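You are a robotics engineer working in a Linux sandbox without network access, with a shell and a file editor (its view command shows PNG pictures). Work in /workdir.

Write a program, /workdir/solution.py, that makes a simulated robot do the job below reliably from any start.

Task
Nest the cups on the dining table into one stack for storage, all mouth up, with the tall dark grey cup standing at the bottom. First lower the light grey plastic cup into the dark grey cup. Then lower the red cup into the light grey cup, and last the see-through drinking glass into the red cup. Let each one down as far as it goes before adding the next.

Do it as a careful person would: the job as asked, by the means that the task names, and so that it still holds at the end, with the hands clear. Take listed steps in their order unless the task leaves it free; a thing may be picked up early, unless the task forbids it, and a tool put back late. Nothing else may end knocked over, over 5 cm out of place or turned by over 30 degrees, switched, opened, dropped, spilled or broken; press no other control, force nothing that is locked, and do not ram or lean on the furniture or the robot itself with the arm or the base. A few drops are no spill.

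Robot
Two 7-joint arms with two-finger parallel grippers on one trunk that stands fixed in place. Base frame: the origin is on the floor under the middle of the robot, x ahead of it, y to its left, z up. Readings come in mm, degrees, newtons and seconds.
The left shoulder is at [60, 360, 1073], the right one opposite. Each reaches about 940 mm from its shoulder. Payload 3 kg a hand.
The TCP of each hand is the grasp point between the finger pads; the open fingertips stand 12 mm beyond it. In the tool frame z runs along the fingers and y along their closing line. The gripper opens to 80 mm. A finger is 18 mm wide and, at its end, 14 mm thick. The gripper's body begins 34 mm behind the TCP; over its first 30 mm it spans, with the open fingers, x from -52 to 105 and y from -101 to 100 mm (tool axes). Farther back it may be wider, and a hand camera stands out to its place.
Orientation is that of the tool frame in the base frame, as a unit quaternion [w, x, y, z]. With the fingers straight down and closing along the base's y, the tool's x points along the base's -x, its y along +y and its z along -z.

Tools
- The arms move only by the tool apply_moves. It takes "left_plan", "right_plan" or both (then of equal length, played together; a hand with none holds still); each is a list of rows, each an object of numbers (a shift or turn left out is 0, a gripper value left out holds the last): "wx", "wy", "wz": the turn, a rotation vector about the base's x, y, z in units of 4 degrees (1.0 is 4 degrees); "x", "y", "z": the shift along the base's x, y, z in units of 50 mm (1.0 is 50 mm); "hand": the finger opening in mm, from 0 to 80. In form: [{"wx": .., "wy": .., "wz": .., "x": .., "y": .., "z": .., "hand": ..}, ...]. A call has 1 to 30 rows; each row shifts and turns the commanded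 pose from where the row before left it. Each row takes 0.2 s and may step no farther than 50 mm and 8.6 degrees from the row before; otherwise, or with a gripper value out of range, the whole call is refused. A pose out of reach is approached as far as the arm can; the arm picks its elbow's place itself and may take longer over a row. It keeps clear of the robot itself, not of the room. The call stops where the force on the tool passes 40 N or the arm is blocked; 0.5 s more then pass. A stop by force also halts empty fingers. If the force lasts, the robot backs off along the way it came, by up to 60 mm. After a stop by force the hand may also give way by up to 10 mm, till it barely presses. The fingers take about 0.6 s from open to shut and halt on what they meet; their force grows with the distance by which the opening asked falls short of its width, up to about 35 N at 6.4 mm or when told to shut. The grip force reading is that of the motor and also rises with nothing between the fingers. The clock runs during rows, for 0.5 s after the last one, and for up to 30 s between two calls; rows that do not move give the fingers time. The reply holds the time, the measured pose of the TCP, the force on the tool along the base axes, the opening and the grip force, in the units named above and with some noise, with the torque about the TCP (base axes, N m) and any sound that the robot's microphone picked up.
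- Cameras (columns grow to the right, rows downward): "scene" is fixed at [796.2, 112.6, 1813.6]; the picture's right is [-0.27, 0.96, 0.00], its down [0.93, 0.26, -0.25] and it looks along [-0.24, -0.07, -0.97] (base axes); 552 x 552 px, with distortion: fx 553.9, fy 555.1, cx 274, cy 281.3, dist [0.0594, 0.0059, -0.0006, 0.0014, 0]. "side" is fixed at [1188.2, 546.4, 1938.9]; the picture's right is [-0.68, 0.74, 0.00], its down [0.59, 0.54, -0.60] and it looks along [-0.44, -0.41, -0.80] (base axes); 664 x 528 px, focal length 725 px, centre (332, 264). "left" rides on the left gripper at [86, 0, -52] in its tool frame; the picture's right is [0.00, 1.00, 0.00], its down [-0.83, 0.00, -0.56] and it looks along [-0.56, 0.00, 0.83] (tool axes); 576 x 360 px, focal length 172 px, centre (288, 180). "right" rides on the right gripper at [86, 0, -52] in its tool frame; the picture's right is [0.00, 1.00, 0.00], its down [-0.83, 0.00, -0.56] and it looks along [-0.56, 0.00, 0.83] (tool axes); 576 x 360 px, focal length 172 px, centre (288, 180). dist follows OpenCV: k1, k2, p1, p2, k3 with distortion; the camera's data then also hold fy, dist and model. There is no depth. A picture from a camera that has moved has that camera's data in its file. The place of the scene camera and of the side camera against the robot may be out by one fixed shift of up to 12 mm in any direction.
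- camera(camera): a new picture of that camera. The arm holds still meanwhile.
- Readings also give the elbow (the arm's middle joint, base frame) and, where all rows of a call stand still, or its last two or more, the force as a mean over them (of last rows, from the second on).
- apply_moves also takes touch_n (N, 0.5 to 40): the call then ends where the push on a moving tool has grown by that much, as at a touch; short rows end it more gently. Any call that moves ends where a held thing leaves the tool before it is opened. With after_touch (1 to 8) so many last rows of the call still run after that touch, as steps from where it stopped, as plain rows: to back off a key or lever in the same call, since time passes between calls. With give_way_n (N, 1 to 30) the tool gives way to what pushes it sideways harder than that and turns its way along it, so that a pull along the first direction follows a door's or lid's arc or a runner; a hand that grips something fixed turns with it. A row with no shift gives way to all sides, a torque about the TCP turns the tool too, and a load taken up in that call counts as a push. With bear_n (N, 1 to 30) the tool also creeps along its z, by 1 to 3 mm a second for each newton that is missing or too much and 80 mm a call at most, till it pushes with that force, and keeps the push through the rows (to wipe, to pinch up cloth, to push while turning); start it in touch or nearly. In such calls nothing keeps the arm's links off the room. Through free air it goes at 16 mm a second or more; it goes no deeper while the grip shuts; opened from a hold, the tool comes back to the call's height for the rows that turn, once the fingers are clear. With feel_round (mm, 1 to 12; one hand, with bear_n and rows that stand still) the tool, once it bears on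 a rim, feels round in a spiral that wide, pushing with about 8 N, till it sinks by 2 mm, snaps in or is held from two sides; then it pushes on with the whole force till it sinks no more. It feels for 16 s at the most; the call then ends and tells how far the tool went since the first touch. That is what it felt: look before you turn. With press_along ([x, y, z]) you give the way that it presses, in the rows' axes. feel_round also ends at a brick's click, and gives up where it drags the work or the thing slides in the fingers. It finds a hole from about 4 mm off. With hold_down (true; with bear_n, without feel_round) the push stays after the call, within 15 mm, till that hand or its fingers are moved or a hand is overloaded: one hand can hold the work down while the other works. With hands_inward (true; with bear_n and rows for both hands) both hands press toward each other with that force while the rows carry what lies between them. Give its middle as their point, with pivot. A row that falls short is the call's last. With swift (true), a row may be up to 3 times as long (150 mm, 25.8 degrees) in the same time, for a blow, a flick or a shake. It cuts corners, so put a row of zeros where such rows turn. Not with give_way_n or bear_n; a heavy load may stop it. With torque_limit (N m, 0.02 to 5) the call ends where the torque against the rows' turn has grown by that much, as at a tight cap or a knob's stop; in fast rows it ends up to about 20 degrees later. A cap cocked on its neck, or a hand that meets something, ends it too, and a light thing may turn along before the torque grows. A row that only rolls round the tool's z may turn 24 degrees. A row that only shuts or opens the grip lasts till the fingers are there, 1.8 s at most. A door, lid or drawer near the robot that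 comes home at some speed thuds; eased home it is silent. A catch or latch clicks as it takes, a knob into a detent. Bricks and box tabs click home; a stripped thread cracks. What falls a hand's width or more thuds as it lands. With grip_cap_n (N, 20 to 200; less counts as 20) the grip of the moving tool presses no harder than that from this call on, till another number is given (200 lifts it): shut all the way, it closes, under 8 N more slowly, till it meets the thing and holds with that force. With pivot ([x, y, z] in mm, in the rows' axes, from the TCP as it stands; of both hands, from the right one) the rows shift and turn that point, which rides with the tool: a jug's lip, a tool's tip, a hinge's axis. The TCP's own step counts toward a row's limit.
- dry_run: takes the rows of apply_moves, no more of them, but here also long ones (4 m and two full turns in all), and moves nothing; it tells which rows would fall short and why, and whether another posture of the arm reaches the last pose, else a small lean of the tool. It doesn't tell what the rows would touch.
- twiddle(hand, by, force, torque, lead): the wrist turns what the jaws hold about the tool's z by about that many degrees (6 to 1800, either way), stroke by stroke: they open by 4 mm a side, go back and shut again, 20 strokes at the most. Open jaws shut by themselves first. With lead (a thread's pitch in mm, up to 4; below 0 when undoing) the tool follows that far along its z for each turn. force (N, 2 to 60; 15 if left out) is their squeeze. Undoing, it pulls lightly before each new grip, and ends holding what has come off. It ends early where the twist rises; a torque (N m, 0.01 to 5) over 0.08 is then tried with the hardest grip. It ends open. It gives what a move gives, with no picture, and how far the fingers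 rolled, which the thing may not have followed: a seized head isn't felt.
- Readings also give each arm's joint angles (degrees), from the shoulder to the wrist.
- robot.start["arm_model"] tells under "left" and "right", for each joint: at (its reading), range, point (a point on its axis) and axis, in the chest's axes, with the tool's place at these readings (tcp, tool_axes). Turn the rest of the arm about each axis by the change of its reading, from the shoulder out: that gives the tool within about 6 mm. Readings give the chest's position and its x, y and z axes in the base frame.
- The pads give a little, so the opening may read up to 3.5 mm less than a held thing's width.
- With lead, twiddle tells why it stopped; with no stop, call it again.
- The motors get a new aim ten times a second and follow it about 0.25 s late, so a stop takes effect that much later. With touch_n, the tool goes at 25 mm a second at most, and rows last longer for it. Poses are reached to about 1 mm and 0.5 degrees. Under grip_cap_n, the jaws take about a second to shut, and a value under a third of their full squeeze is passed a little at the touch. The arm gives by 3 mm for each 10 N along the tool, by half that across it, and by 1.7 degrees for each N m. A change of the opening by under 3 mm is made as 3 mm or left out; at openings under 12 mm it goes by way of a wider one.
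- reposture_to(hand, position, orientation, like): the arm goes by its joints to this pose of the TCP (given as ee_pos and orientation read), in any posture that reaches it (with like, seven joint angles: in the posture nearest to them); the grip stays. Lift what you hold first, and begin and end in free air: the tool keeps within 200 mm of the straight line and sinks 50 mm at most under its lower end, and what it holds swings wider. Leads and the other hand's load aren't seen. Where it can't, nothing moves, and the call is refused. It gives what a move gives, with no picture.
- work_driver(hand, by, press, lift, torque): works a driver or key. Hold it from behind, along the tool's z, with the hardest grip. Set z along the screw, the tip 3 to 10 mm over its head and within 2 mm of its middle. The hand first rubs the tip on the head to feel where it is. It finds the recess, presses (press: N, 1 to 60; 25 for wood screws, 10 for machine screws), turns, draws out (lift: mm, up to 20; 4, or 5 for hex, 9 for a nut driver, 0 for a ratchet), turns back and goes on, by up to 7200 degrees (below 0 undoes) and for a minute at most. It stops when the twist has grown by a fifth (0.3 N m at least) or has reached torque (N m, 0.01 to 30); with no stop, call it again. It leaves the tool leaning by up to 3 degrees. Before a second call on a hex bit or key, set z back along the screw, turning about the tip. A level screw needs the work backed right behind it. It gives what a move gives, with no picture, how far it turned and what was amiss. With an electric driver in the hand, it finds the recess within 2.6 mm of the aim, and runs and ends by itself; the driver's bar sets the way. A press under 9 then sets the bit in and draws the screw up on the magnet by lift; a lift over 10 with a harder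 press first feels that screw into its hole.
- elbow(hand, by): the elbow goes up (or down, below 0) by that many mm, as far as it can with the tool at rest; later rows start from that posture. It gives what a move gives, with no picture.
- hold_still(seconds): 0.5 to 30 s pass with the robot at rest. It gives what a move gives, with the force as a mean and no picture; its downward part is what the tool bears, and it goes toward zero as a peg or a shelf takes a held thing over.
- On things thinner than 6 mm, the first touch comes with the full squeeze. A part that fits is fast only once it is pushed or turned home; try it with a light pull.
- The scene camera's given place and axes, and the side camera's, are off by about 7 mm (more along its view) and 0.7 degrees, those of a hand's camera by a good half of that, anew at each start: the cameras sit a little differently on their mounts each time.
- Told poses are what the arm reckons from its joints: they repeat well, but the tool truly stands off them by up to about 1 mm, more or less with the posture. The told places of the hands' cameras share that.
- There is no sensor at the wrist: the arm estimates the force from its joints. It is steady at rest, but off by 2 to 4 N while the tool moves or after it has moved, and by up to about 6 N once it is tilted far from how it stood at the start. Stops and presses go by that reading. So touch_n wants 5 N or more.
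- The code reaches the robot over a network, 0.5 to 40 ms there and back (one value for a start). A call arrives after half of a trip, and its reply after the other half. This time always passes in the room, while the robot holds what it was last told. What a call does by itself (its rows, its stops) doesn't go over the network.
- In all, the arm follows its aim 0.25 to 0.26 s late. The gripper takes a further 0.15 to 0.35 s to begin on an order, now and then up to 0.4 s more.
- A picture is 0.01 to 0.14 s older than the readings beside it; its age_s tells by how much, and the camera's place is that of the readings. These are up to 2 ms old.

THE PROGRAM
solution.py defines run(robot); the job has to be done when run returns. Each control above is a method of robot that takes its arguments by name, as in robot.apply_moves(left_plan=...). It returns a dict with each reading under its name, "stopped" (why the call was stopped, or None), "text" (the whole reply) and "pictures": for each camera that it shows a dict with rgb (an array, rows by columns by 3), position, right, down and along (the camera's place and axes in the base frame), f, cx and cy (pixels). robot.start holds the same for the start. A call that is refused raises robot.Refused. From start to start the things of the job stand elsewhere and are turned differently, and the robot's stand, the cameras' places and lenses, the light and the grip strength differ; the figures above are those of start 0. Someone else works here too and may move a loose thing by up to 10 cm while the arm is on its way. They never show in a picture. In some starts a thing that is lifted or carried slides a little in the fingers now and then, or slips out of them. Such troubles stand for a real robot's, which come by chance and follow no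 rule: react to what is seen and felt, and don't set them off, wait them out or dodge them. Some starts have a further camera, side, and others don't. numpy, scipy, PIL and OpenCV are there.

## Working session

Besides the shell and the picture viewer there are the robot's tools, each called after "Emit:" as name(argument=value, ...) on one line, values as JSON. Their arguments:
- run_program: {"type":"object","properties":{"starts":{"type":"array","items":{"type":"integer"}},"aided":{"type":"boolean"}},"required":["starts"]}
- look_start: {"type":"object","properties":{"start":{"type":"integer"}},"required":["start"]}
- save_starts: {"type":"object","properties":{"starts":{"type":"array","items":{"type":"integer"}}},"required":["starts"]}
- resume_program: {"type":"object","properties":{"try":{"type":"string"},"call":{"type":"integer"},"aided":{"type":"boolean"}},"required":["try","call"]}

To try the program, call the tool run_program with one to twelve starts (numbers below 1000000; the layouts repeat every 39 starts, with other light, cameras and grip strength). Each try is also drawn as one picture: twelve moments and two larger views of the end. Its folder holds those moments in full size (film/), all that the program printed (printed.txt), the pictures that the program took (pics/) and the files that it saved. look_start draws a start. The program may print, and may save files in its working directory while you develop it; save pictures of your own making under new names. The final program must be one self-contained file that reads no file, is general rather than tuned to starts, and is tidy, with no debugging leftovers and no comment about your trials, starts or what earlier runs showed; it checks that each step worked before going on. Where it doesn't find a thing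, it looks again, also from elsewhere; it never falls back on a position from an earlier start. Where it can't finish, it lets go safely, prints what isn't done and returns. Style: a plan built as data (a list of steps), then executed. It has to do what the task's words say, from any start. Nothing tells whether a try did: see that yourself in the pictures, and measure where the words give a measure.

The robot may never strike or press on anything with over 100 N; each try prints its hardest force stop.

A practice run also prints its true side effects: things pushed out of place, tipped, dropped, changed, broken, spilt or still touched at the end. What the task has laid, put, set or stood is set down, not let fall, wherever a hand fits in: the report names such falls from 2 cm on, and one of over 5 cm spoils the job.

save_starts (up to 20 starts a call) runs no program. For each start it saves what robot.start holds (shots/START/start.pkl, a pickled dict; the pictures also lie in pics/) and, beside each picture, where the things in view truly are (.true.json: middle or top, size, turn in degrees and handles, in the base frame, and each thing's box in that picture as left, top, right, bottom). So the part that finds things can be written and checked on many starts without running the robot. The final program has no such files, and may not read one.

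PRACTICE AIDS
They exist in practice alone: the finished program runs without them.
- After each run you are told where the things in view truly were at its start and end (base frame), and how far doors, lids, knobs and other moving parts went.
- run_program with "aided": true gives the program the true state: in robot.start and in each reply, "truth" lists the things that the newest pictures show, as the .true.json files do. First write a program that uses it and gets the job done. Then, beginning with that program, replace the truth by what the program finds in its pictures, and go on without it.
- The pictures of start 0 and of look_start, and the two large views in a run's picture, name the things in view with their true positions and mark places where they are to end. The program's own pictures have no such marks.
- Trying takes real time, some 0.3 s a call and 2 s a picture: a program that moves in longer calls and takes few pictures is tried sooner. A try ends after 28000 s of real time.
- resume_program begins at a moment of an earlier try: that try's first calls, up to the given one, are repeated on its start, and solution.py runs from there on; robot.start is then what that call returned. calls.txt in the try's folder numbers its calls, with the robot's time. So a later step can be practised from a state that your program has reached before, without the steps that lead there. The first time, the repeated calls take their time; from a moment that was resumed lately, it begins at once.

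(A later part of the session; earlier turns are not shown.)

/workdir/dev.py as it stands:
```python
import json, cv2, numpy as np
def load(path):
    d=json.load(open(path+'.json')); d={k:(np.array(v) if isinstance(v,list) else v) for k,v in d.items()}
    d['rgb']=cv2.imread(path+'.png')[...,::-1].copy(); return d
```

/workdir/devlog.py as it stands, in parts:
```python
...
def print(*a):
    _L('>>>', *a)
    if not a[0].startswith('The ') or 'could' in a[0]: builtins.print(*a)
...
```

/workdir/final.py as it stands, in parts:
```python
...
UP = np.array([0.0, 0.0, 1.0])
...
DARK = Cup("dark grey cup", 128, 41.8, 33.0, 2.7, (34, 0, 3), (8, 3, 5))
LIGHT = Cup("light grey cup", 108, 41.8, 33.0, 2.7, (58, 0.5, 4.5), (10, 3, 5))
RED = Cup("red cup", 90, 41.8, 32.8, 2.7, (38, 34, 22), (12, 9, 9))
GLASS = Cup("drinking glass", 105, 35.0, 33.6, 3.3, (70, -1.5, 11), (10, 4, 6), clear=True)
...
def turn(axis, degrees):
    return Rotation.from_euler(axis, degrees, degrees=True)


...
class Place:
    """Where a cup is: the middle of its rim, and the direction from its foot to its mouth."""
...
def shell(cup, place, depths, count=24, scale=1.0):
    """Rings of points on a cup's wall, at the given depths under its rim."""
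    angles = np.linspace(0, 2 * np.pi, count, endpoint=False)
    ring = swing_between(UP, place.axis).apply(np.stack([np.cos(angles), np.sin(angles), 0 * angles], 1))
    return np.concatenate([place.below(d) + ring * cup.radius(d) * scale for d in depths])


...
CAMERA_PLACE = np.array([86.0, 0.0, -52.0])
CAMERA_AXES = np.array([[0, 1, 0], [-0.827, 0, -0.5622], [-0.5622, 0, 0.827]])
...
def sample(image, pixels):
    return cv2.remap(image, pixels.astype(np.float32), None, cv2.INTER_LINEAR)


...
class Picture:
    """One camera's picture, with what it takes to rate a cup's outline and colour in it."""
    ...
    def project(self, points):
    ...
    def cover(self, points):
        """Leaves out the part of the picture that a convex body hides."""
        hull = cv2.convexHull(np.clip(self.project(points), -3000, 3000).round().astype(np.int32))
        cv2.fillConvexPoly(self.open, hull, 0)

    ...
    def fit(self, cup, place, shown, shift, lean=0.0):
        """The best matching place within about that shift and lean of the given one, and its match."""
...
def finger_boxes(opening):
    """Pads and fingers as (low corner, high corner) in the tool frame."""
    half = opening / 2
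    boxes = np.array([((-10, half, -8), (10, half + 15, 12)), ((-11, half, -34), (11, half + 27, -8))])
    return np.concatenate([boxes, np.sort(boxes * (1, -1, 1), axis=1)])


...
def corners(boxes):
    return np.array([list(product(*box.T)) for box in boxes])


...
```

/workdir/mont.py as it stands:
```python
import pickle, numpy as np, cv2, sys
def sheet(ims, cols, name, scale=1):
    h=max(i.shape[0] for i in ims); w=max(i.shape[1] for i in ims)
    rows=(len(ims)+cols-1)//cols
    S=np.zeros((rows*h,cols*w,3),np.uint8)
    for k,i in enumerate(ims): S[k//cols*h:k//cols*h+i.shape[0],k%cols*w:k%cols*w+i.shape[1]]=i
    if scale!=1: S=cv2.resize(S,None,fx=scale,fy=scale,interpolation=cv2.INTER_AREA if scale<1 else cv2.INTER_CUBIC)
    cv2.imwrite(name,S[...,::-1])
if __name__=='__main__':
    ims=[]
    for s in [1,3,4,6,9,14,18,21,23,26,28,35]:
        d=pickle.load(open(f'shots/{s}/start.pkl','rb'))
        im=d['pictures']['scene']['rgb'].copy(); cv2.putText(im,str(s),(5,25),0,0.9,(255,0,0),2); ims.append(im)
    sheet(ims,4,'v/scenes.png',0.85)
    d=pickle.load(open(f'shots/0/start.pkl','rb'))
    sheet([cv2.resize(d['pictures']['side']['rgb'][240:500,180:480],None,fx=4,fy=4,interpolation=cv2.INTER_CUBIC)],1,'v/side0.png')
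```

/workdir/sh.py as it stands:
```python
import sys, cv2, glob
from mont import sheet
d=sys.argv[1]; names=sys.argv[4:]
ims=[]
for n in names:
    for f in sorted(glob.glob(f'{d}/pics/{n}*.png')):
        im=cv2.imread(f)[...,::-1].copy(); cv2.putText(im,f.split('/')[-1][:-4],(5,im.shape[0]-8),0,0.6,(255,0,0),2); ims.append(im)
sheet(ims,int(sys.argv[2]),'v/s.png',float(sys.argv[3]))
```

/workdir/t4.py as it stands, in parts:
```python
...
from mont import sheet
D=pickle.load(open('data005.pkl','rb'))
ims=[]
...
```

```bash
cd /workdir && cut -c1-200 runs/006_start3/log.txt | sed -n 1,175p
```

```text
  1    look left  L[654, 67, 868]t0 D[515, 132, 888]t0 R[711, 221, 850]t0 G[778, -31, 865]t0
  2    look right  L[654, 67, 868]t0 D[515, 132, 888]t0 R[711, 221, 850]t0 G[778, -31, 865]t0
  3    look scene  L[654, 67, 868]t0 D[515, 132, 888]t0 R[711, 221, 850]t0 G[778, -31, 865]t0
  4    look side  L[654, 67, 868]t0 D[515, 132, 888]t0 R[711, 221, 850]t0 G[778, -31, 865]t0
         survey {'red ': 'P[708.7, 221.4, 850.0]t0.0', 'dark': 'P[517.9, 130.9, 888.0]t0.0', 'ligh': 'P[652.2, 68.4, 868.0]t0.0', 'drin': 'P[783.5, -32.1, 865.0]t0.0'} 6.4s
  5   10.5 r take/choose/park/travel/move [419.9, -530.5, 1180.2] [0.0, 1.2, -0.9] 80.0  
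  6    dry 9 every row is in reach
         choose left side1 pitch0 @[686.0, 87.0, 849.0][-61.0, -5.0, 0.0] -> @[552.0, 150.0, 921.0][-60.0, -5.0, 0.0] stretch 606 0.5s
  7   11.6 l take/approach/set_fingers [476.3, 301.5, 1158.6] [0.8, 0.5, 0.5] 32.5  
  8   14.9 l take/approach/travel/move [686.4, 87.2, 967.6] [0.8, -0.1, 0.4] 32.5  
  9    look left  L[654, 67, 868]t0 D[515, 132, 888]t0 R[711, 221, 850]t0 G[778, -31, 865]t0
           sc [0.77, 0.07, 0.24]
         follow light grey cup 2.1 P[654.3, 68.9, 868.0]t0.0
           sc [0.69, 0.69, 0.69]
         follow red cup 2.5 P[711.2, 221.2, 850.0]t0.0
           sc [0.66, 0.03, -0.33]
         follow dark grey cup 2.9 P[516.0, 133.1, 888.0]t0.0
           sc [0.58, 0.24, 0.58]
         follow drinking glass 8.2 P[776.2, -28.2, 865.0]t0.0
 10   16.7 l take/approach/travel/move [688.2, 87.6, 919.0] [-0.1, 0.8, -0.1] 32.5  
 11    look left  L[705, 55, 868]t0 D[515, 132, 888]t0 R[711, 221, 850]t0 G[778, -31, 865]t0
           sc [0.69, 0.15, 0.17]
         follow light grey cup 44.4 P[697.2, 57.7, 866.5]t0.1
 12    dry 6 every row is in reach
         choose left side-1 pitch0 @[660.0, 46.0, 847.0][-72.0, 5.0, 0.0] -> @[478.0, 123.0, 921.0][-75.0, 5.0, 0.0] stretch 579 0.5s
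 13   19.2 l take/approach/travel/move [660.5, 45.1, 967.9] [1.5, -0.3, -0.8] 32.5  
 14    look left  L[735, 48, 868]t0 D[515, 132, 888]t0 R[711, 221, 850]t0 G[778, -31, 865]t0
           sc [0.76, 0.09, 0.76]
         follow light grey cup 39.3 P[735.5, 49.1, 866.5]t0.0
           sc [-0.64, -0.89, -0.09]
         follow red cup None P[711.2, 221.2, 850.0]t0.0
           sc [0.49, 0.1, 0.1]
         follow dark grey cup None P[516.0, 133.1, 888.0]t0.0
           sc [0.51, 0.23, 0.32]
         follow drinking glass None P[776.2, -28.2, 865.0]t0.0
 15    dry 6 every row is in reach
         choose left side-1 pitch0 @[699.0, 35.0, 848.0][-68.0, 5.0, 0.0] -> @[478.0, 123.0, 921.0][-75.0, 5.0, 0.0] stretch 619 0.5s
 16   22.1 l take/approach/travel/move [699.0, 35.3, 967.9] [0.7, 1.1, -0.8] 32.5  
 17    look left  L[735, 48, 868]t0 D[515, 132, 888]t0 R[711, 221, 850]t0 G[778, -31, 865]t0
           sc [0.76, 0.76, 0.03]
         follow light grey cup 0.8 P[735.0, 49.8, 866.5]t0.0
           sc [-0.15, -0.1, -0.15]
         follow red cup None P[711.2, 221.2, 850.0]t0.0
           sc [-0.05, -0.11, -0.19]
         follow dark grey cup None P[516.0, 133.1, 888.0]t0.0
           sc [0.56, 0.23, 0.16]
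         follow drinking glass None P[776.2, -28.2, 865.0]t0.0
 18   24.3 l take/approach/travel/move [699.0, 35.2, 917.8] [-0.6, 0.6, 1.0] 32.5  
 19    look left  L[735, 48, 868]t0 D[515, 132, 888]t0 R[711, 221, 850]t0 G[778, -31, 865]t0
           sc [0.75, 0.1, 0.06]
         follow light grey cup 0.6 P[734.9, 49.2, 866.5]t0.2
 20   25.5 l take/approach/travel/move [698.7, 35.0, 889.0] [0.2, -1.3, 0.4] 32.5  
 21    look left  L[735, 48, 868]t0 D[515, 132, 888]t0 R[711, 221, 850]t0 G[778, -31, 865]t0
           sc [0.71, 0.12, 0.08]
         follow light grey cup 0.7 P[734.6, 48.6, 866.7]t0.4
 22   28.0 l take/feel [698.7, 35.0, 847.7] [1.7, -0.2, -0.5] 32.5  
 23   29.1 l take/set_fingers [698.8, 35.1, 847.8] [1.9, 0.2, 0.0] 3.6  
 24   31.0 l lift/move [698.4, 34.8, 1015.8] [-0.1, 0.6, -2.1] 3.4  
 25    look left  L[734, 46, 1036]t0 D[515, 132, 888]t0 R[711, 221, 850]t0 G[778, -31, 865]t0
         held P[734.1, 45.6, 1034.6]t0.7 bite 21.7
 26   34.4 l line_up/travel/move [480.1, 125.2, 1007.0] [0.6, -0.5, -0.6] 3.4  
 27    look left  L[516, 132, 1027]t0 D[515, 132, 888]t0 R[711, 221, 850]t0 G[778, -31, 865]t0
         held P[517.1, 131.9, 1025.4]t0.4 bite 21.6
           sc [0.69, 0.21, 0.16]
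         follow dark grey cup 1.3 P[514.7, 132.8, 888.0]t0.0
 28   35.8 l line_up/travel/move [477.4, 126.1, 987.5] [0.5, 0.3, 1.0] 3.4  
 29    look left  L[514, 133, 1008]t1 D[515, 132, 888]t0 R[711, 221, 850]t0 G[778, -31, 865]t0
         held P[514.2, 133.0, 1006.2]t0.3 bite 21.6
           sc [0.65, 0.15, -0.05]
         follow dark grey cup 0.3 P[514.5, 132.6, 888.0]t0.0
 30   38.9 l seat/let_down/feel [478.6, 125.8, 939.3] [0.2, 0.0, -0.9] 2.9  
 31   41.7 l seat/let_down/feel [477.7, 125.8, 923.5] [0.4, 0.2, 0.7] 2.9  the row's line, as far along as the tool got 
 32    look left  L[514, 133, 943]t1 D[515, 133, 888]t0 R[711, 221, 850]t0 G[778, -31, 865]t0
         held P[514.0, 132.8, 942.2]t0.9 bite 21.5
         excess 2.2
 33   43.2 l seat [478.0, 125.6, 922.8] [0.5, 0.8, 4.1] 2.9  
 34   44.4 l seat [477.0, 126.2, 920.7] [-0.2, -1.0, 3.1] 2.9  
 35   45.5 l seat [477.2, 126.1, 920.7] [-0.8, -0.3, 7.3] 2.9  
 36   46.6 l seat [477.5, 125.8, 920.4] [-1.8, 0.5, 11.6] 2.9  
 37   47.3 l seat [477.5, 125.9, 920.4] [-0.7, -0.6, 5.2] 2.9  
 38   49.0 l let_go/set_fingers [477.4, 125.9, 920.4] [0.2, -1.4, 0.2] 31.7  
 39   50.5 l let_go/move [477.2, 126.4, 988.6] [0.6, 1.1, -1.5] 31.7  
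 40    look left  L[514, 134, 941]t0 D[514, 134, 888]t0 R[711, 221, 850]t0 G[778, -31, 865]t0
           sc [0.75, 0.12, 0.1]
         follow light grey cup 1.3 P[513.9, 134.0, 939.7]t0.3
>>> The light grey cup is in the dark grey cup.
 41    dry 7 every row is in reach
         choose left side1 pitch0 @[743.0, 242.0, 831.0][-56.0, -6.0, 0.0] -> @[547.0, 153.0, 963.0][-60.0, -6.0, -0.0] stretch 622 0.4s
 42   53.8 l take/approach/travel/move [743.6, 242.0, 1019.6] [0.0, 0.3, 1.1] 31.7  
 43    look left  L[514, 134, 941]t0 D[514, 134, 888]t0 R[711, 221, 850]t0 G[778, -31, 865]t0
           sc [0.75, 0.75, 0.1]
         follow red cup 1.4 P[711.6, 222.5, 850.0]t0.0
           sc [0.68, 0.18, 0.2]
         follow light grey cup 1.5 P[515.0, 135.0, 939.7]t0.0
           sc [0.37, 0.41, 0.3]
         follow drinking glass None P[776.2, -28.2, 865.0]t0.0
 44   56.0 l take/approach/travel/move [744.0, 244.1, 900.5] [1.0, 0.3, -0.5] 31.7  
 45    look left  L[514, 134, 941]t0 D[514, 134, 888]t0 R[711, 221, 850]t0 G[778, -31, 865]t0
           sc [0.67, -0.06, 0.67]
         follow red cup 1.7 P[711.0, 221.7, 848.6]t0.4
 46   57.3 l take/approach/travel/move [743.4, 242.8, 871.1] [0.5, 0.4, 0.0] 31.7  
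 47    look left  L[514, 134, 941]t0 D[514, 134, 888]t0 R[711, 221, 850]t0 G[778, -31, 865]t0
           sc [0.71, 0.71, 0.02]
         follow red cup 0.6 P[711.5, 221.4, 848.6]t0.3
 48   59.8 l take/feel [743.4, 242.7, 830.0] [1.5, 0.6, 0.6] 31.7  
 49   60.9 l take/set_fingers [743.4, 242.6, 830.1] [1.4, 0.4, 0.8] 3.8  
 50   63.2 l lift/move [742.5, 242.5, 1049.1] [-0.7, -0.3, -0.2] 3.6  
 51    look left  L[514, 134, 941]t0 D[514, 134, 888]t0 R[713, 219, 1069]t0 G[778, -31, 865]t0
         held P[713.4, 219.9, 1068.1]t0.3 bite 21.8
 52   66.3 l line_up/travel/move [545.9, 156.4, 1041.4] [0.7, -1.4, -0.8] 3.6  
 53    look left  L[514, 134, 941]t0 D[514, 134, 888]t0 R[515, 135, 1061]t0 G[778, -31, 865]t0
         held P[515.3, 135.0, 1060.1]t0.2 bite 21.8
           sc [0.71, 0.14, 0.11]
         follow light grey cup 0.8 P[514.4, 134.5, 939.7]t0.0
 54   67.6 l line_up/travel/move [544.7, 155.4, 1020.3] [0.8, -0.9, -0.2] 3.6  
 55    look left  L[514, 134, 941]t0 D[514, 134, 888]t0 R[514, 134, 1040]t0 G[778, -31, 865]t0
         held P[514.1, 134.5, 1039.0]t0.3 bite 21.9
           sc [0.68, 0.16, 0.18]
         follow light grey cup 1.3 P[514.8, 135.0, 940.8]t0.8
 56   70.3 l seat/let_down/feel [546.1, 156.0, 981.8] [0.0, 0.7, -0.2] 3.6  
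 57   73.0 l seat/let_down/feel [546.4, 155.6, 968.2] [2.5, 0.4, -2.3] 3.6  the row's line, as far along as the tool got 
 58    look left  L[515, 134, 940]t0 D[516, 134, 888]t0 R[515, 134, 988]t1 G[778, -31, 865]t0
         held P[516.0, 135.1, 987.8]t0.4 bite 22.3
         excess 5.0
 59   74.7 l seat/move [544.2, 156.0, 981.7] [0.4, -0.3, -1.5] 3.6  
 60   76.2 l seat/move [551.0, 145.5, 982.2] [-0.2, 0.2, -0.2] 2.9  
 61   79.5 l seat/let_down/feel [550.3, 145.4, 961.0] [0.9, 0.8, 0.0] 2.9  the row's line, as far along as the tool got 
 62    look left  L[514, 136, 939]t0 D[513, 136, 888]t0 R[514, 135, 981]t1 G[778, -31, 865]t0
         held P[517.9, 138.5, 981.7]t0.9 bite 23.7
         excess -1.1
 63   81.0 l seat [550.2, 145.7, 960.8] [1.7, 0.5, 3.1] 2.9  
 64   82.1 l seat [550.6, 145.5, 960.7] [0.3, 0.7, 7.7] 2.9  
 65   83.2 l seat [550.7, 145.3, 960.7] [0.6, 1.6, 9.8] 2.9  
 66   83.9 l seat [550.5, 145.5, 960.6] [0.5, 0.0, 5.1] 2.9  
 67   85.4 l let_go/set_fingers [550.4, 145.5, 960.7] [0.6, -0.3, -0.4] 31.7  
 68   86.9 l let_go/move [549.5, 145.3, 1027.5] [1.6, 1.6, -1.8] 31.7  
 69   87.7 l let_go/move [550.7, 146.0, 1030.9] [1.8, 1.0, -0.3] 31.7  
 70    look left  L[513, 136, 938]t0 D[513, 136, 888]t0 R[514, 136, 981]t1 G[778, -31, 865]t0
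           sc [0.63, 0.1, 0.21]
         follow red cup 4.2 P[515.0, 136.1, 980.2]t1.4
>>> The red cup is in the light grey cup.
 71   91.6 l take/choose/park/travel/move [419.1, 529.5, 1180.5] [0.8, -1.2, 1.0] 31.7  
 72    dry 13 every row is in reach
         choose right side0 pitch-30 @[775.0, -28.0, 854.0][174.0, 0.0, 30.0] -> @[514.0, 136.0, 1018.0][165.0, 0.0, 30.0] stretch 626 0.2s
 73   98.1 r take/approach/travel/move [743.0, -41.0, 1060.6] [-0.5, 0.2, -0.9] 80.0  
 74   99.0 r take/approach/travel/move [774.5, -26.6, 1059.6] [0.1, 0.5, -1.4] 80.0  
 75    look right  L[513, 136, 938]t0 D[513, 136, 888]t0 R[514, 136, 981]t1 G[778, -31, 865]t0
           sc [0.57, 0.21, 0.15]
         follow drinking glass 2.5 P[776.5, -30.7, 865.0]t0.0
           sc [-0.28, -1.48, -0.45]
         follow red cup None P[515.0, 136.1, 980.2]t1.4
 76  101.2 r take/approach/travel/move [774.9, -30.6, 915.9] [0.5, 0.3, -2.0] 80.0  
 77    look right  L[513, 136, 938]t0 D[513, 136, 888]t0 R[514, 136, 981]t1 G[778, -31, 865]t0
           sc [0.7, 0.24, 0.17]
         follow drinking glass 1.2 P[777.5, -31.2, 864.4]t1.0
 78  102.4 r take/approach/travel/move [776.8, -32.5, 886.7] [-0.2, 0.6, -1.3] 80.0  
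 79    look right  L[513, 136, 938]t0 D[513, 136, 888]t0 R[514, 136, 981]t1 G[778, -31, 865]t0
           sc [0.72, 0.21, 0.18]
         follow drinking glass 0.4 P[777.6, -31.2, 864.7]t0.7
 80  104.6 r take/feel [775.7, -29.9, 852.1] [0.8, -0.1, -1.0] 80.0  
 81  105.7 r take/set_fingers [775.7, -30.1, 852.2] [0.6, 0.0, -1.2] 69.5  
 82  108.4 r lift/move [775.6, -30.6, 1105.9] [0.6, 0.8, -4.0] 69.5  
 83    look right  L[513, 136, 938]t0 D[513, 136, 888]t0 R[514, 136, 981]t1 G[778, -31, 1118]t0
         held P[778.1, -31.0, 1118.0]t0.8 bite 14.7
 84  112.3 r line_up/travel/move [513.1, 137.8, 1101.9] [1.3, 0.2, -3.6] 68.2  
 85    look right  L[513, 136, 938]t0 D[513, 136, 888]t0 R[514, 136, 981]t1 G[520, 137, 1113]t1
         held P[519.2, 135.7, 1113.3]t1.1 bite 13.9
           sc [-0.01, -0.19, -0.08]
         follow red cup None P[515.0, 136.1, 980.2]t1.4
>>> Setback: the red cup does not show where it was.
 86  113.5 l free_hands/move [419.4, 529.3, 1180.4] [0.4, 0.7, 0.6] 31.7  
 87  117.2 r free_hands/set_down/travel/move [645.5, 69.9, 894.3] [0.3, 1.9, -2.0] 68.2  
 88    look right  L[513, 136, 938]t0 D[513, 136, 888]t0 R[514, 136, 981]t1 G[652, 68, 906]t0
         held P[651.8, 68.1, 905.8]t0.2 bite 14.0
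 89  118.9 r free_hands/set_down/let_down/feel [646.2, 69.7, 871.2] [0.3, 1.4, -2.9] 68.2  
```

```bash
cd /workdir && grep -v "^           sc\|   look" runs/006_start2/log.txt | cut -c1-180 | sed -n '/The red cup is/,$p' | head -50; echo; cut -c1-170 runs/006_start21/log.txt | grep -B7 "Setback" | head -60; python3 sh.py runs/006_start3 3 1 085; cp v/s.png v/a.png; ls runs/006_start21/pics | tr '\n' ' ' | cut -c1-900
```

```text
>>> The red cup is in the light grey cup.
 67   96.4 l take/choose/park/travel/move [419.1, 530.1, 1180.3] [0.6, -2.1, 1.1] 31.7  
 68    dry 14 every row is in reach
         choose right side0 pitch-52 @[899.0, -116.0, 861.0][179.0, -0.0, 52.0] -> @[595.0, 123.0, 1028.0][150.0, 0.0, 52.0] stretch 676 0.1s
 69   97.7 r take/approach/set_fingers [420.4, -530.4, 1180.5] [-0.7, 1.9, -1.4] 79.5  
 70  104.2 r take/approach/travel/move [689.6, -177.5, 1061.7] [-2.3, 3.4, 0.6] 79.5  
 71  106.1 r take/approach/travel/move [899.0, -117.1, 1061.8] [-1.7, 2.4, 0.0] 79.5  
         follow drinking glass 2.8 P[900.7, -113.0, 865.0]t0.0
         follow red cup None P[596.9, 122.1, 982.9]t1.9
 73  108.3 r take/approach/travel/move [898.4, -112.3, 915.6] [-2.2, 2.3, -0.1] 79.5  
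         follow drinking glass 0.8 P[900.0, -112.9, 865.4]t0.5
 75  109.5 r take/approach/travel/move [897.4, -113.0, 885.7] [-1.6, 2.9, 1.2] 79.5  
         follow drinking glass 0.4 P[899.7, -112.9, 865.3]t0.4
 77  111.3 r take/feel [897.5, -112.8, 861.4] [-2.6, 2.0, 0.5] 79.5  
 78  112.8 r take/set_fingers [897.5, -113.0, 861.4] [-2.9, 1.8, 0.6] 68.3  
 79  115.3 r lift/move [897.3, -112.7, 1107.9] [-1.4, 2.8, -1.8] 68.3  
         held P[899.2, -112.7, 1112.0]t1.3 bite 6.0
 81  119.8 r line_up/travel/move [595.4, 122.0, 1114.0] [-1.7, 3.0, -2.7] 68.3  
         held P[597.1, 121.1, 1118.1]t0.6 bite 6.0
         follow red cup None P[596.9, 122.1, 982.9]t1.9
>>> Setback: the red cup does not show where it was.
 83  121.0 l free_hands/move [419.4, 529.8, 1180.3] [1.7, -0.4, 0.8] 31.7  
 84  124.3 r free_hands/set_down/travel/move [711.6, 82.6, 968.3] [-2.3, 3.6, -2.4] 68.3 ); the commanded pose is now the measured one ['stops so far: 1, the hardest at 63 N']
>>> Setback: stopped in row 15 (right hand): the force on the tool passed its limit at 63 N (the readings are from after the stop); the commanded pose is now the measured one.
 85  125.1 l free_hands/move [419.2, 529.9, 1180.9] [1.5, -0.9, 0.3] 31.7  ['stops so far: 1, the hardest at 63 N']
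 86  126.4 r free_hands/set_down/travel/move [709.5, 76.8, 903.5] [-1.7, 1.5, -3.1] 68.3  ['heard: thud, thud', 'stops so far: 1, the hardest at 63 N']
 87  127.1 r free_hands/set_down/travel/move [707.8, 80.2, 901.1] [-2.2, 1.7, -2.5] 68.3  ['stops so far: 1, the hardest at 63 N']
         held P[709.5, 79.6, 905.3]t1.6 bite 6.2
 89  128.9 r free_hands/set_down/let_down/feel [708.7, 79.6, 879.0] [-1.2, 1.4, -0.7] 68.3  ['stops so far: 1, the hardest at 63 N']
 90  131.8 r free_hands/set_down/let_down/feel [708.5, 80.1, 862.5] [-2.0, 1.6, -0.3] 68.3  the row's line, as far along as the tool got ['stops so far: 1, the hardest at 63 N']
         held P[710.3, 79.3, 866.8]t0.5 bite 6.2
         excess 1.8
 92  133.1 r free_hands/set_down/let_go/set_fingers [708.4, 80.1, 862.4] [-2.1, 1.6, -0.4] 79.9  ['stops so far: 1, the hardest at 63 N']
 93  134.4 r free_hands/set_down/let_go/move [708.0, 79.2, 915.7] [-1.9, 2.1, -1.2] 79.9  ['stops so far: 1, the hardest at 63 N']
         follow drinking glass 6.3 P[706.3, 83.6, 864.7]t1.1
 95  136.8 r free_hands/move [708.5, 80.0, 1063.2] [-2.3, 1.8, -1.6] 79.9  ['stops so far: 1, the hardest at 63 N']
 96  139.0 l survey/travel/move [546.1, 318.6, 1159.2] [0.0, 0.6, 0.9] 31.7  ['stops so far: 1, the hardest at 63 N']
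 97  139.7 l survey/travel/move [546.3, 318.4, 1158.9] [0.2, 0.5, 0.9] 31.7  ['stops so far: 1, the hardest at 63 N']
>>> Setback: the left arm fell short of its aim.
 98  140.4 l free_hands/move [546.3, 318.4, 1159.0] [0.2, 0.5, 0.8] 31.7  ['stops so far: 1, the hardest at 63 N']
 99  141.2 r free_hands/move [708.2, 80.0, 1063.1] [-1.5, 2.5, -0.2] 79.9  ['stops so far: 1, the hardest at 63 N']
100  142.1 l survey/travel/move [546.3, 318.4, 1159.0] [0.1, 0.5, 0.8] 31.7  ['stops so far: 1, the hardest at 63 N']
101  142.8 l survey/travel/move [546.3, 318.5, 1159.0] [0.1, 0.5, 0.8] 31.7  ['stops so far: 1, the hardest at 63 N']
>>> Setback: the left arm fell short of its aim.
102  143.5 l free_hands/move [546.3, 318.4, 1159.0] [0.2, 0.5, 0.8] 31.7  ['stops so far: 1, the hardest at 63 N']
103  144.2 r free_hands/move [708.2, 80.0, 1063.1] [-1.7, 2.8, -0.2] 79.9  ['stops so far: 1, the hardest at 63 N']
104  145.1 l survey/travel/move [546.3, 318.5, 1159.0] [0.1, 0.5, 0.9] 31.7  ['stops so far: 1, the hardest at 63 N']
105  145.9 l survey/travel/move [546.2, 318.4, 1159.0] [0.2, 0.6, 0.9] 31.7  ['stops so far: 1, the hardest at 63 N']
>>> Setback: the left arm fell short of its aim.
106  146.6 l free_hands/move [546.3, 318.4, 1159.0] [0.1, 0.6, 0.9] 31.7  ['stops so far: 1, the hardest at 63 N']

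           sc [0.73, 0.15, 0.11]
         follow dark grey cup 2.3 P[457.0, -318.0, 888.0]t0.0
 27   39.4 r line_up/travel/move [485.0, -343.0, 989.5] [-0.7, 0.1, 0.8] 3.0  
 28    look right  L[456, -319, 1007]t1 D[456, -319, 888]t0 R[610, -361, 850]t0 G[493, -542, 865]t0
         held P[457.0, -318.2, 1006.2]t0.4 bite 19.4
           sc [-0.31, 0.13, 0.08]
         follow dark grey cup None P[457.0, -318.0, 888.0]t0.0
>>> Setback: the dark grey cup does not show where it was.
--
           sc [0.54, 0.1, 0.54]
         follow light grey cup 1.7 P[458.1, -317.7, 939.8]t0.0
 85  122.9 r line_up/travel/move [485.4, -343.3, 1020.7] [-0.1, 0.9, 0.4] 3.6  
 86    look right  L[458, -319, 940]t0 D[458, -319, 888]t0 R[457, -320, 1041]t1 G[493, -542, 865]t0
         held P[457.7, -318.5, 1040.0]t0.2 bite 22.4
           sc [-0.44, 0.1, 0.09]
         follow light grey cup None P[458.1, -317.7, 939.8]t0.0
>>> Setback: the light grey cup does not show where it was.
--
114    look right  L[458, -319, 940]t0 D[458, -319, 888]t0 R[500, -444, 1061]t0 G[493, -542, 865]t0
         held P[499.5, -443.3, 1059.4]t0.6 bite 12.9
115  167.6 r line_up/travel/move [486.5, -344.8, 1050.0] [0.9, 0.8, 0.0] 3.0  
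116    look right  L[458, -319, 940]t0 D[458, -319, 888]t0 R[459, -320, 1062]t0 G[493, -542, 865]t0
         held P[458.7, -318.8, 1060.3]t0.6 bite 13.2
           sc [-0.56, 0.24, 0.12]
         follow light grey cup None P[458.9, -318.7, 939.8]t0.0
>>> Setback: the light grey cup does not show where it was.
--
           sc [0.59, 0.59, 0.59]
         follow red cup 1.5 P[459.1, -318.7, 981.8]t0.0
177  267.9 r line_up/travel/move [459.4, -318.8, 1078.0] [0.6, 1.3, -2.4] 69.3  
178    look right  L[458, -320, 939]t0 D[458, -320, 888]t0 R[458, -320, 982]t0 G[459, -320, 1098]t1
         held P[459.0, -318.8, 1097.5]t0.2 bite 22.5
           sc [-0.39, -0.1, -0.39]
         follow red cup None P[459.1, -318.7, 981.8]t0.0
>>> Setback: the red cup does not show where it was.
--
           sc [0.59, 0.59, -0.2]
         follow red cup 0.4 P[458.8, -318.4, 981.8]t0.0
208  307.1 r line_up/travel/move [459.9, -317.5, 1077.7] [-0.1, 0.1, 1.3] 69.3  
209    look right  L[458, -320, 939]t0 D[458, -320, 888]t0 R[458, -320, 982]t0 G[459, -319, 1097]t0
         held P[459.1, -318.3, 1097.2]t0.3 bite 22.5
           sc [-0.5, -0.25, -0.15]
         follow red cup None P[458.8, -318.4, 981.8]t0.0
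>>> Setback: the red cup does not show where it was.
--
           sc [0.58, 0.58, -0.17]
         follow red cup 0.5 P[458.5, -318.4, 981.8]t0.0
240  359.2 r line_up/travel/move [458.8, -318.6, 1077.4] [0.1, 1.1, -1.7] 69.6  
241    look right  L[458, -320, 939]t0 D[458, -320, 888]t0 R[458, -320, 982]t0 G[458, -320, 1097]t0
         held P[458.2, -319.1, 1096.4]t0.1 bite 22.0
           sc [-0.52, -0.21, -0.16]
         follow red cup None P[458.5, -318.4, 981.8]t0.0
>>> Setback: the red cup does not show where it was.
--
           sc [0.54, 0.54, -0.12]
         follow red cup 0.7 P[458.9, -318.4, 981.8]t0.0
272  403.2 r line_up/travel/move [459.2, -319.3, 1077.6] [0.3, -0.2, -1.6] 68.6  
273    look right  L[458, -320, 939]t0 D[458, -320, 888]t0 R[458, -320, 982]t0 G[459, -321, 1097]t1
         held P[458.7, -319.6, 1096.7]t0.2 bite 22.1
           sc [-0.53, -0.15, -0.2]
000_left.json 000_left.png 000_right.json 000_right.png 000_scene.json 000_scene.png 000_side.json 000_side.png 001_left.json 001_left.png 002_right.json 002_right.png 003_scene.json 003_scene.png 004_side.json 004_side.png 011_right.json 011_right.png 013_right.json 013_right.png 015_right.json 015_right.png 019_right.json 019_right.png 021_right.json 021_right.png 023_right.json 023_right.png 028_right.json 028_right.png 031_right.json 031_right.png 033_right.json 033_right.png 037_right.json 037_right.png 040_right.json 040_right.png 044_right.json 044_right.png 049_left.json 049_left.png 050_right.json 050_right.png 051_scene.json 051_scene.png 052_side.json 052_side.png 057_right.json 057_right.png 060_right.json 060_right.png 062_right.json 062_right.png 067_right.json 067_right.png 071_right.json 071_right.png 073_right.json 073_right.png 077_right.json 077_right.png 085_right.jsoTraceback (most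 recent call last):
  File "/workdir/sh.py", line 8, in <module>
    sheet(ims,int(sys.argv[2]),'v/s.png',float(sys.argv[3]))
    ~~~~~^^^^^^^^^^^^^^^^^^^^^^^^^^^^^^^^^^^^^^^^^^^^^^^^^^^
  File "/workdir/mont.py", line 3, in sheet
    h=max(i.shape[0] for i in ims); w=max(i.shape[1] for i in ims)
ValueError: max() iterable argument is empty
```

```bash
cd /workdir && ls runs/006_start3/pics | grep png | tr '\n' ' '; head -12 runs/006_start3/calls.txt | cut -c1-150; ls runs/006_start2/pics | grep png | tr '\n' ' '; python3 - <<'EOF'
import cv2,glob
from mont import sheet
fs=['runs/006_start21/pics/028_right.png','runs/006_start21/pics/085_right.png']+sorted(glob.glob('runs/006_start21/pics/17*_right.png'))[-2:]+sorted(glob.glob('runs/006_start3/pics/08*_right.png'))[1:2]+sorted(glob.glob('runs/006_start2/pics/08*_right.png'))[1:2]
print(fs)
sheet([cv2.imread(f)[...,::-1] for f in fs],3,'v/s.png')
EOF
```

```text
000_left.png 000_right.png 000_scene.png 000_side.png 001_left.png 002_right.png 003_scene.png 004_side.png 010_left.png 013_left.png 016_left.png 020_left.png 022_left.png 024_left.png 029_left.png 032_left.png 034_left.png 038_left.png 047_left.png 051_left.png 053_left.png 055_left.png 060_left.png 063_left.png 065_left.png 069_left.png 074_left.png 083_left.png 090_right.png 092_right.png 094_right.png 099_right.png 102_right.png 105_right.png 111_right.png 117_right.png 123_right.png 129_right.png 134_right.png 1 0.1 s camera
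2 0.2 s camera
3 0.3 s camera
4 0.3 s camera
5 10.5 s apply_moves
6 10.5 s dry_run
7 11.6 s apply_moves
8 14.9 s apply_moves
9 14.9 s camera
10 16.7 s apply_moves
11 16.7 s camera
12 17.5 s dry_run
000_left.png 000_right.png 000_scene.png 000_side.png 001_left.png 002_right.png 003_scene.png 004_side.png 011_right.png 013_right.png 015_right.png 020_right.png 023_right.png 025_right.png 029_right.png 039_right.png 046_left.png 048_left.png 050_left.png 055_left.png 058_left.png 060_left.png 064_left.png 070_left.png 079_left.png 087_right.png 089_right.png 091_right.png 096_right.png 099_right.png 106_right.png 109_right.png 113_right.png ['runs/006_start21/pics/028_right.png', 'runs/006_start21/pics/085_right.png', 'runs/006_start21/pics/175_right.png', 'runs/006_start21/pics/179_right.png', 'runs/006_start2/pics/089_right.png']
```

View /workdir/v/s.png

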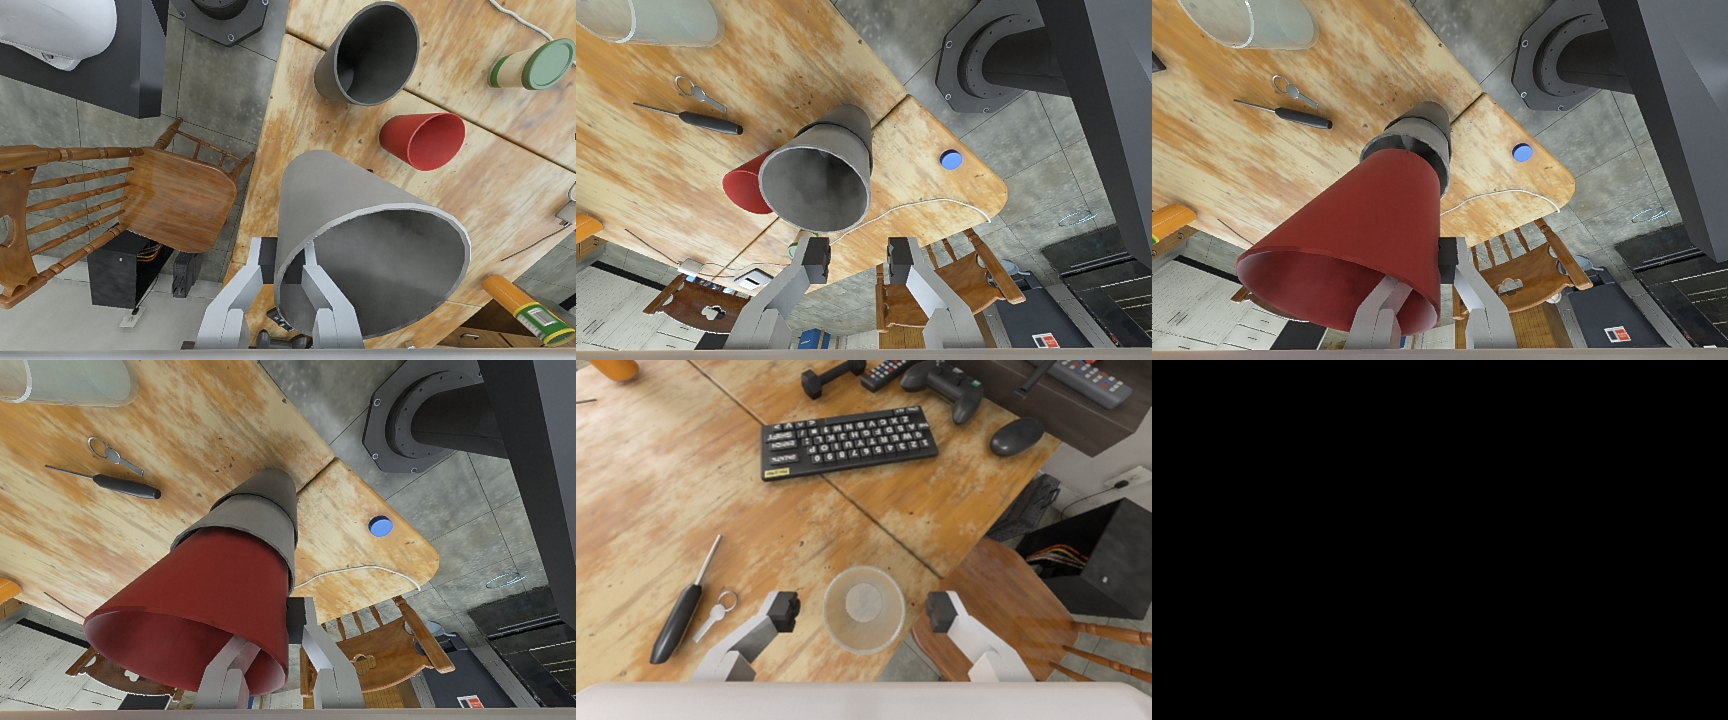

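```bash
cd /workdir && cat > t8.py <<'EOF'
import pickle, numpy as np, collections
from dev import load
from final import *
D=pickle.load(open('data005.pkl','rb'))
cups=dict(D=DARK,L=LIGHT,R=RED,G=GLASS); PR=dict(D=128,L=52,R=42,G=49)
np.set_printoptions(suppress=True,linewidth=200,precision=2)
res=collections.defaultdict(list)
for d in D:
    if d['cam']=='scene' or d['tag'] not in('carry','away'): continue
    T=d['truth']; k=min(T,key=lambda k:np.linalg.norm(T[k][0]-d['tcp']))
    axes=CAMERA_AXES@d['R'].T
    pic=Picture(load(d['file']),d['tcp']+d['R']@CAMERA_PLACE+d['shift'][:3]@axes,turn('z',d['shift'][3]).as_matrix()@axes)
    for box in corners(finger_boxes(d['op'])): pic.cover(d['tcp']+box@d['R'].T)
    if d['tag']=='carry':
        if k!='G': pic.cover(shell(cups[k],Place(T[k][0],UP),(0,cups[k].height),scale=1.03))
        k='DLRG'['DLRG'.index(k)-1]
    c=cups[k]; p=Place(T[k][0],UP)
    q,m=pic.fit(c,p,PR[k],(3,3,0))
    px=pic.project(shell(c,q,np.array([0,.35,.7])*PR[k],7,.7)[None]); v=sample(pic.open,px)[0]>.5; lab=sample(pic.lab,px)[0][v]
    res[d['tag'],k].append(np.r_[np.degrees(np.arcsin(d['R'][2,0])),m,np.linalg.norm(q.rim-p.rim),v.mean(),lab.mean(0)+lab.std(0)*(1.2,0,0)])
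for k in sorted(res):
    if k[0]=='away' and k[1]!='G': continue
    print(k); print(np.array(sorted(res[k],key=lambda r:r[0])))
EOF
python3 t8.py
```

```text
('away', 'G')
[[-20.27   0.53   1.05   1.    76.72  -1.75  12.6 ]
 [-20.16   0.56   0.77   1.    60.74   1.74  12.72]
 [-20.09   0.63   2.62   1.    62.69  -1.14  12.03]
 [-20.07   0.61   1.2    1.    76.5   -1.37  12.23]
 [-20.07   0.61   0.64   1.    70.98  -2.8    3.51]
 [-19.71   0.57   0.59   1.    68.75  -2.83   8.21]
 [ -9.73   0.69   0.39   1.    72.85  -1.7    7.94]
 [ 30.14   0.78   1.75   1.    66.88   1.4    1.35]
 [ 30.21   0.77   0.41   1.    66.05   3.9    7.55]
 [ 45.17   0.89   2.02   1.    64.72   8.03   7.95]
 [ 45.2    0.83   0.31   1.    74.54  12.58   7.03]]
('carry', 'D')
[[-0.22  0.6   2.6   0.52 32.78  0.53  3.98]
 [-0.14  0.68  1.41  0.52 43.43  0.53  6.71]
 [-0.11  0.66  1.05  0.52 38.23  0.09  4.78]
 [-0.03  0.66  1.52  0.52 34.17  0.71  2.5 ]
 [ 0.01  0.72  0.96  0.52 46.52 -0.18  4.15]
 [ 0.07  0.68  0.48  0.52 35.25 -0.66  1.54]
 [ 0.09  0.67  0.22  0.48 43.99 -0.28  3.27]
 [ 0.11  0.66  1.63  0.52 44.42 -0.26  1.22]
 [ 0.13  0.63  0.96  0.48 38.99 -0.33  3.04]
 [ 0.23  0.67  0.56  0.57 42.71  0.11  3.56]
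 [ 0.28  0.68  0.47  0.52 25.02  0.12  3.99]
 [ 9.77  0.68  0.2   0.43 51.39  0.64  3.81]]
('carry', 'L')
[[-0.39  0.79  0.59  0.48 51.44  0.31  0.13]
 [-0.26  0.66  0.62  0.43 42.24 -0.38  2.04]
 [-0.1   0.76  1.63  0.48 60.9   0.11  3.49]
 [-0.06  0.79  1.09  0.48 51.18 -0.61  3.52]
 [-0.02  0.81  0.6   0.48 51.54  0.48  5.34]
 [-0.02  0.73  0.06  0.48 56.8  -1.14  0.8 ]
 [-0.    0.78  0.74  0.43 55.34 -0.01  5.37]
 [ 0.05  0.73  2.47  0.48 51.35  1.39  2.33]
 [ 0.07  0.79  1.34  0.38 48.83 -0.63  1.81]
 [ 0.09  0.78  1.84  0.48 54.38  0.12  6.17]
 [ 0.09  0.76  0.68  0.43 57.15  0.64  3.93]
 [ 0.22  0.67  0.83  0.43 33.42  1.3   5.03]]
('carry', 'R')
[[-20.2    0.52   0.74   1.    67.4   13.67  12.23]
 [-20.17   0.51   1.43   1.    66.57  14.38  13.57]
 [-20.08   0.49   2.33   1.    60.49  12.08  12.15]
 [-20.05   0.54   0.96   1.    67.14  12.14   6.73]
 [-20.01   0.46   0.73   1.    54.55  13.32  11.49]
 [-19.9    0.53   0.21   1.    67.63  12.91  11.48]
 [-10.03   0.49   1.1    1.    68.9   12.93  10.99]
 [ 30.13   0.4    1.86   1.    84.21  -3.19  -0.86]
 [ 30.37   0.44   2.3    1.    78.84   1.51   5.9 ]
 [ 45.02   0.44   0.3    1.    78.45  -2.48   2.51]
 [ 45.34   0.42   1.45   1.    92.61  -1.66  -1.49]]
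```

```bash
cd /workdir && python3 - <<'EOF'
import pickle, numpy as np, cv2
from mont import sheet
D=pickle.load(open('data005.pkl','rb')); ims=[]
for d in D:
    if d['cam']=='scene' or d['tag'] not in('carry',): continue
    T=d['truth']; k=min(T,key=lambda k:np.linalg.norm(T[k][0]-d['tcp']))
    if k=='G' and d['R'][2,0]>0.3: ims.append(cv2.imread(d['file']+'.png')[70:340,170:410,::-1])
for f in ('runs/006_start3/pics/102_right.png','runs/006_start2/pics/099_right.png'): ims.append(cv2.imread(f)[70:340,170:410,::-1])
sheet(ims,3,'v/s.png',2.2)
EOF
```

```text
(no output)
```

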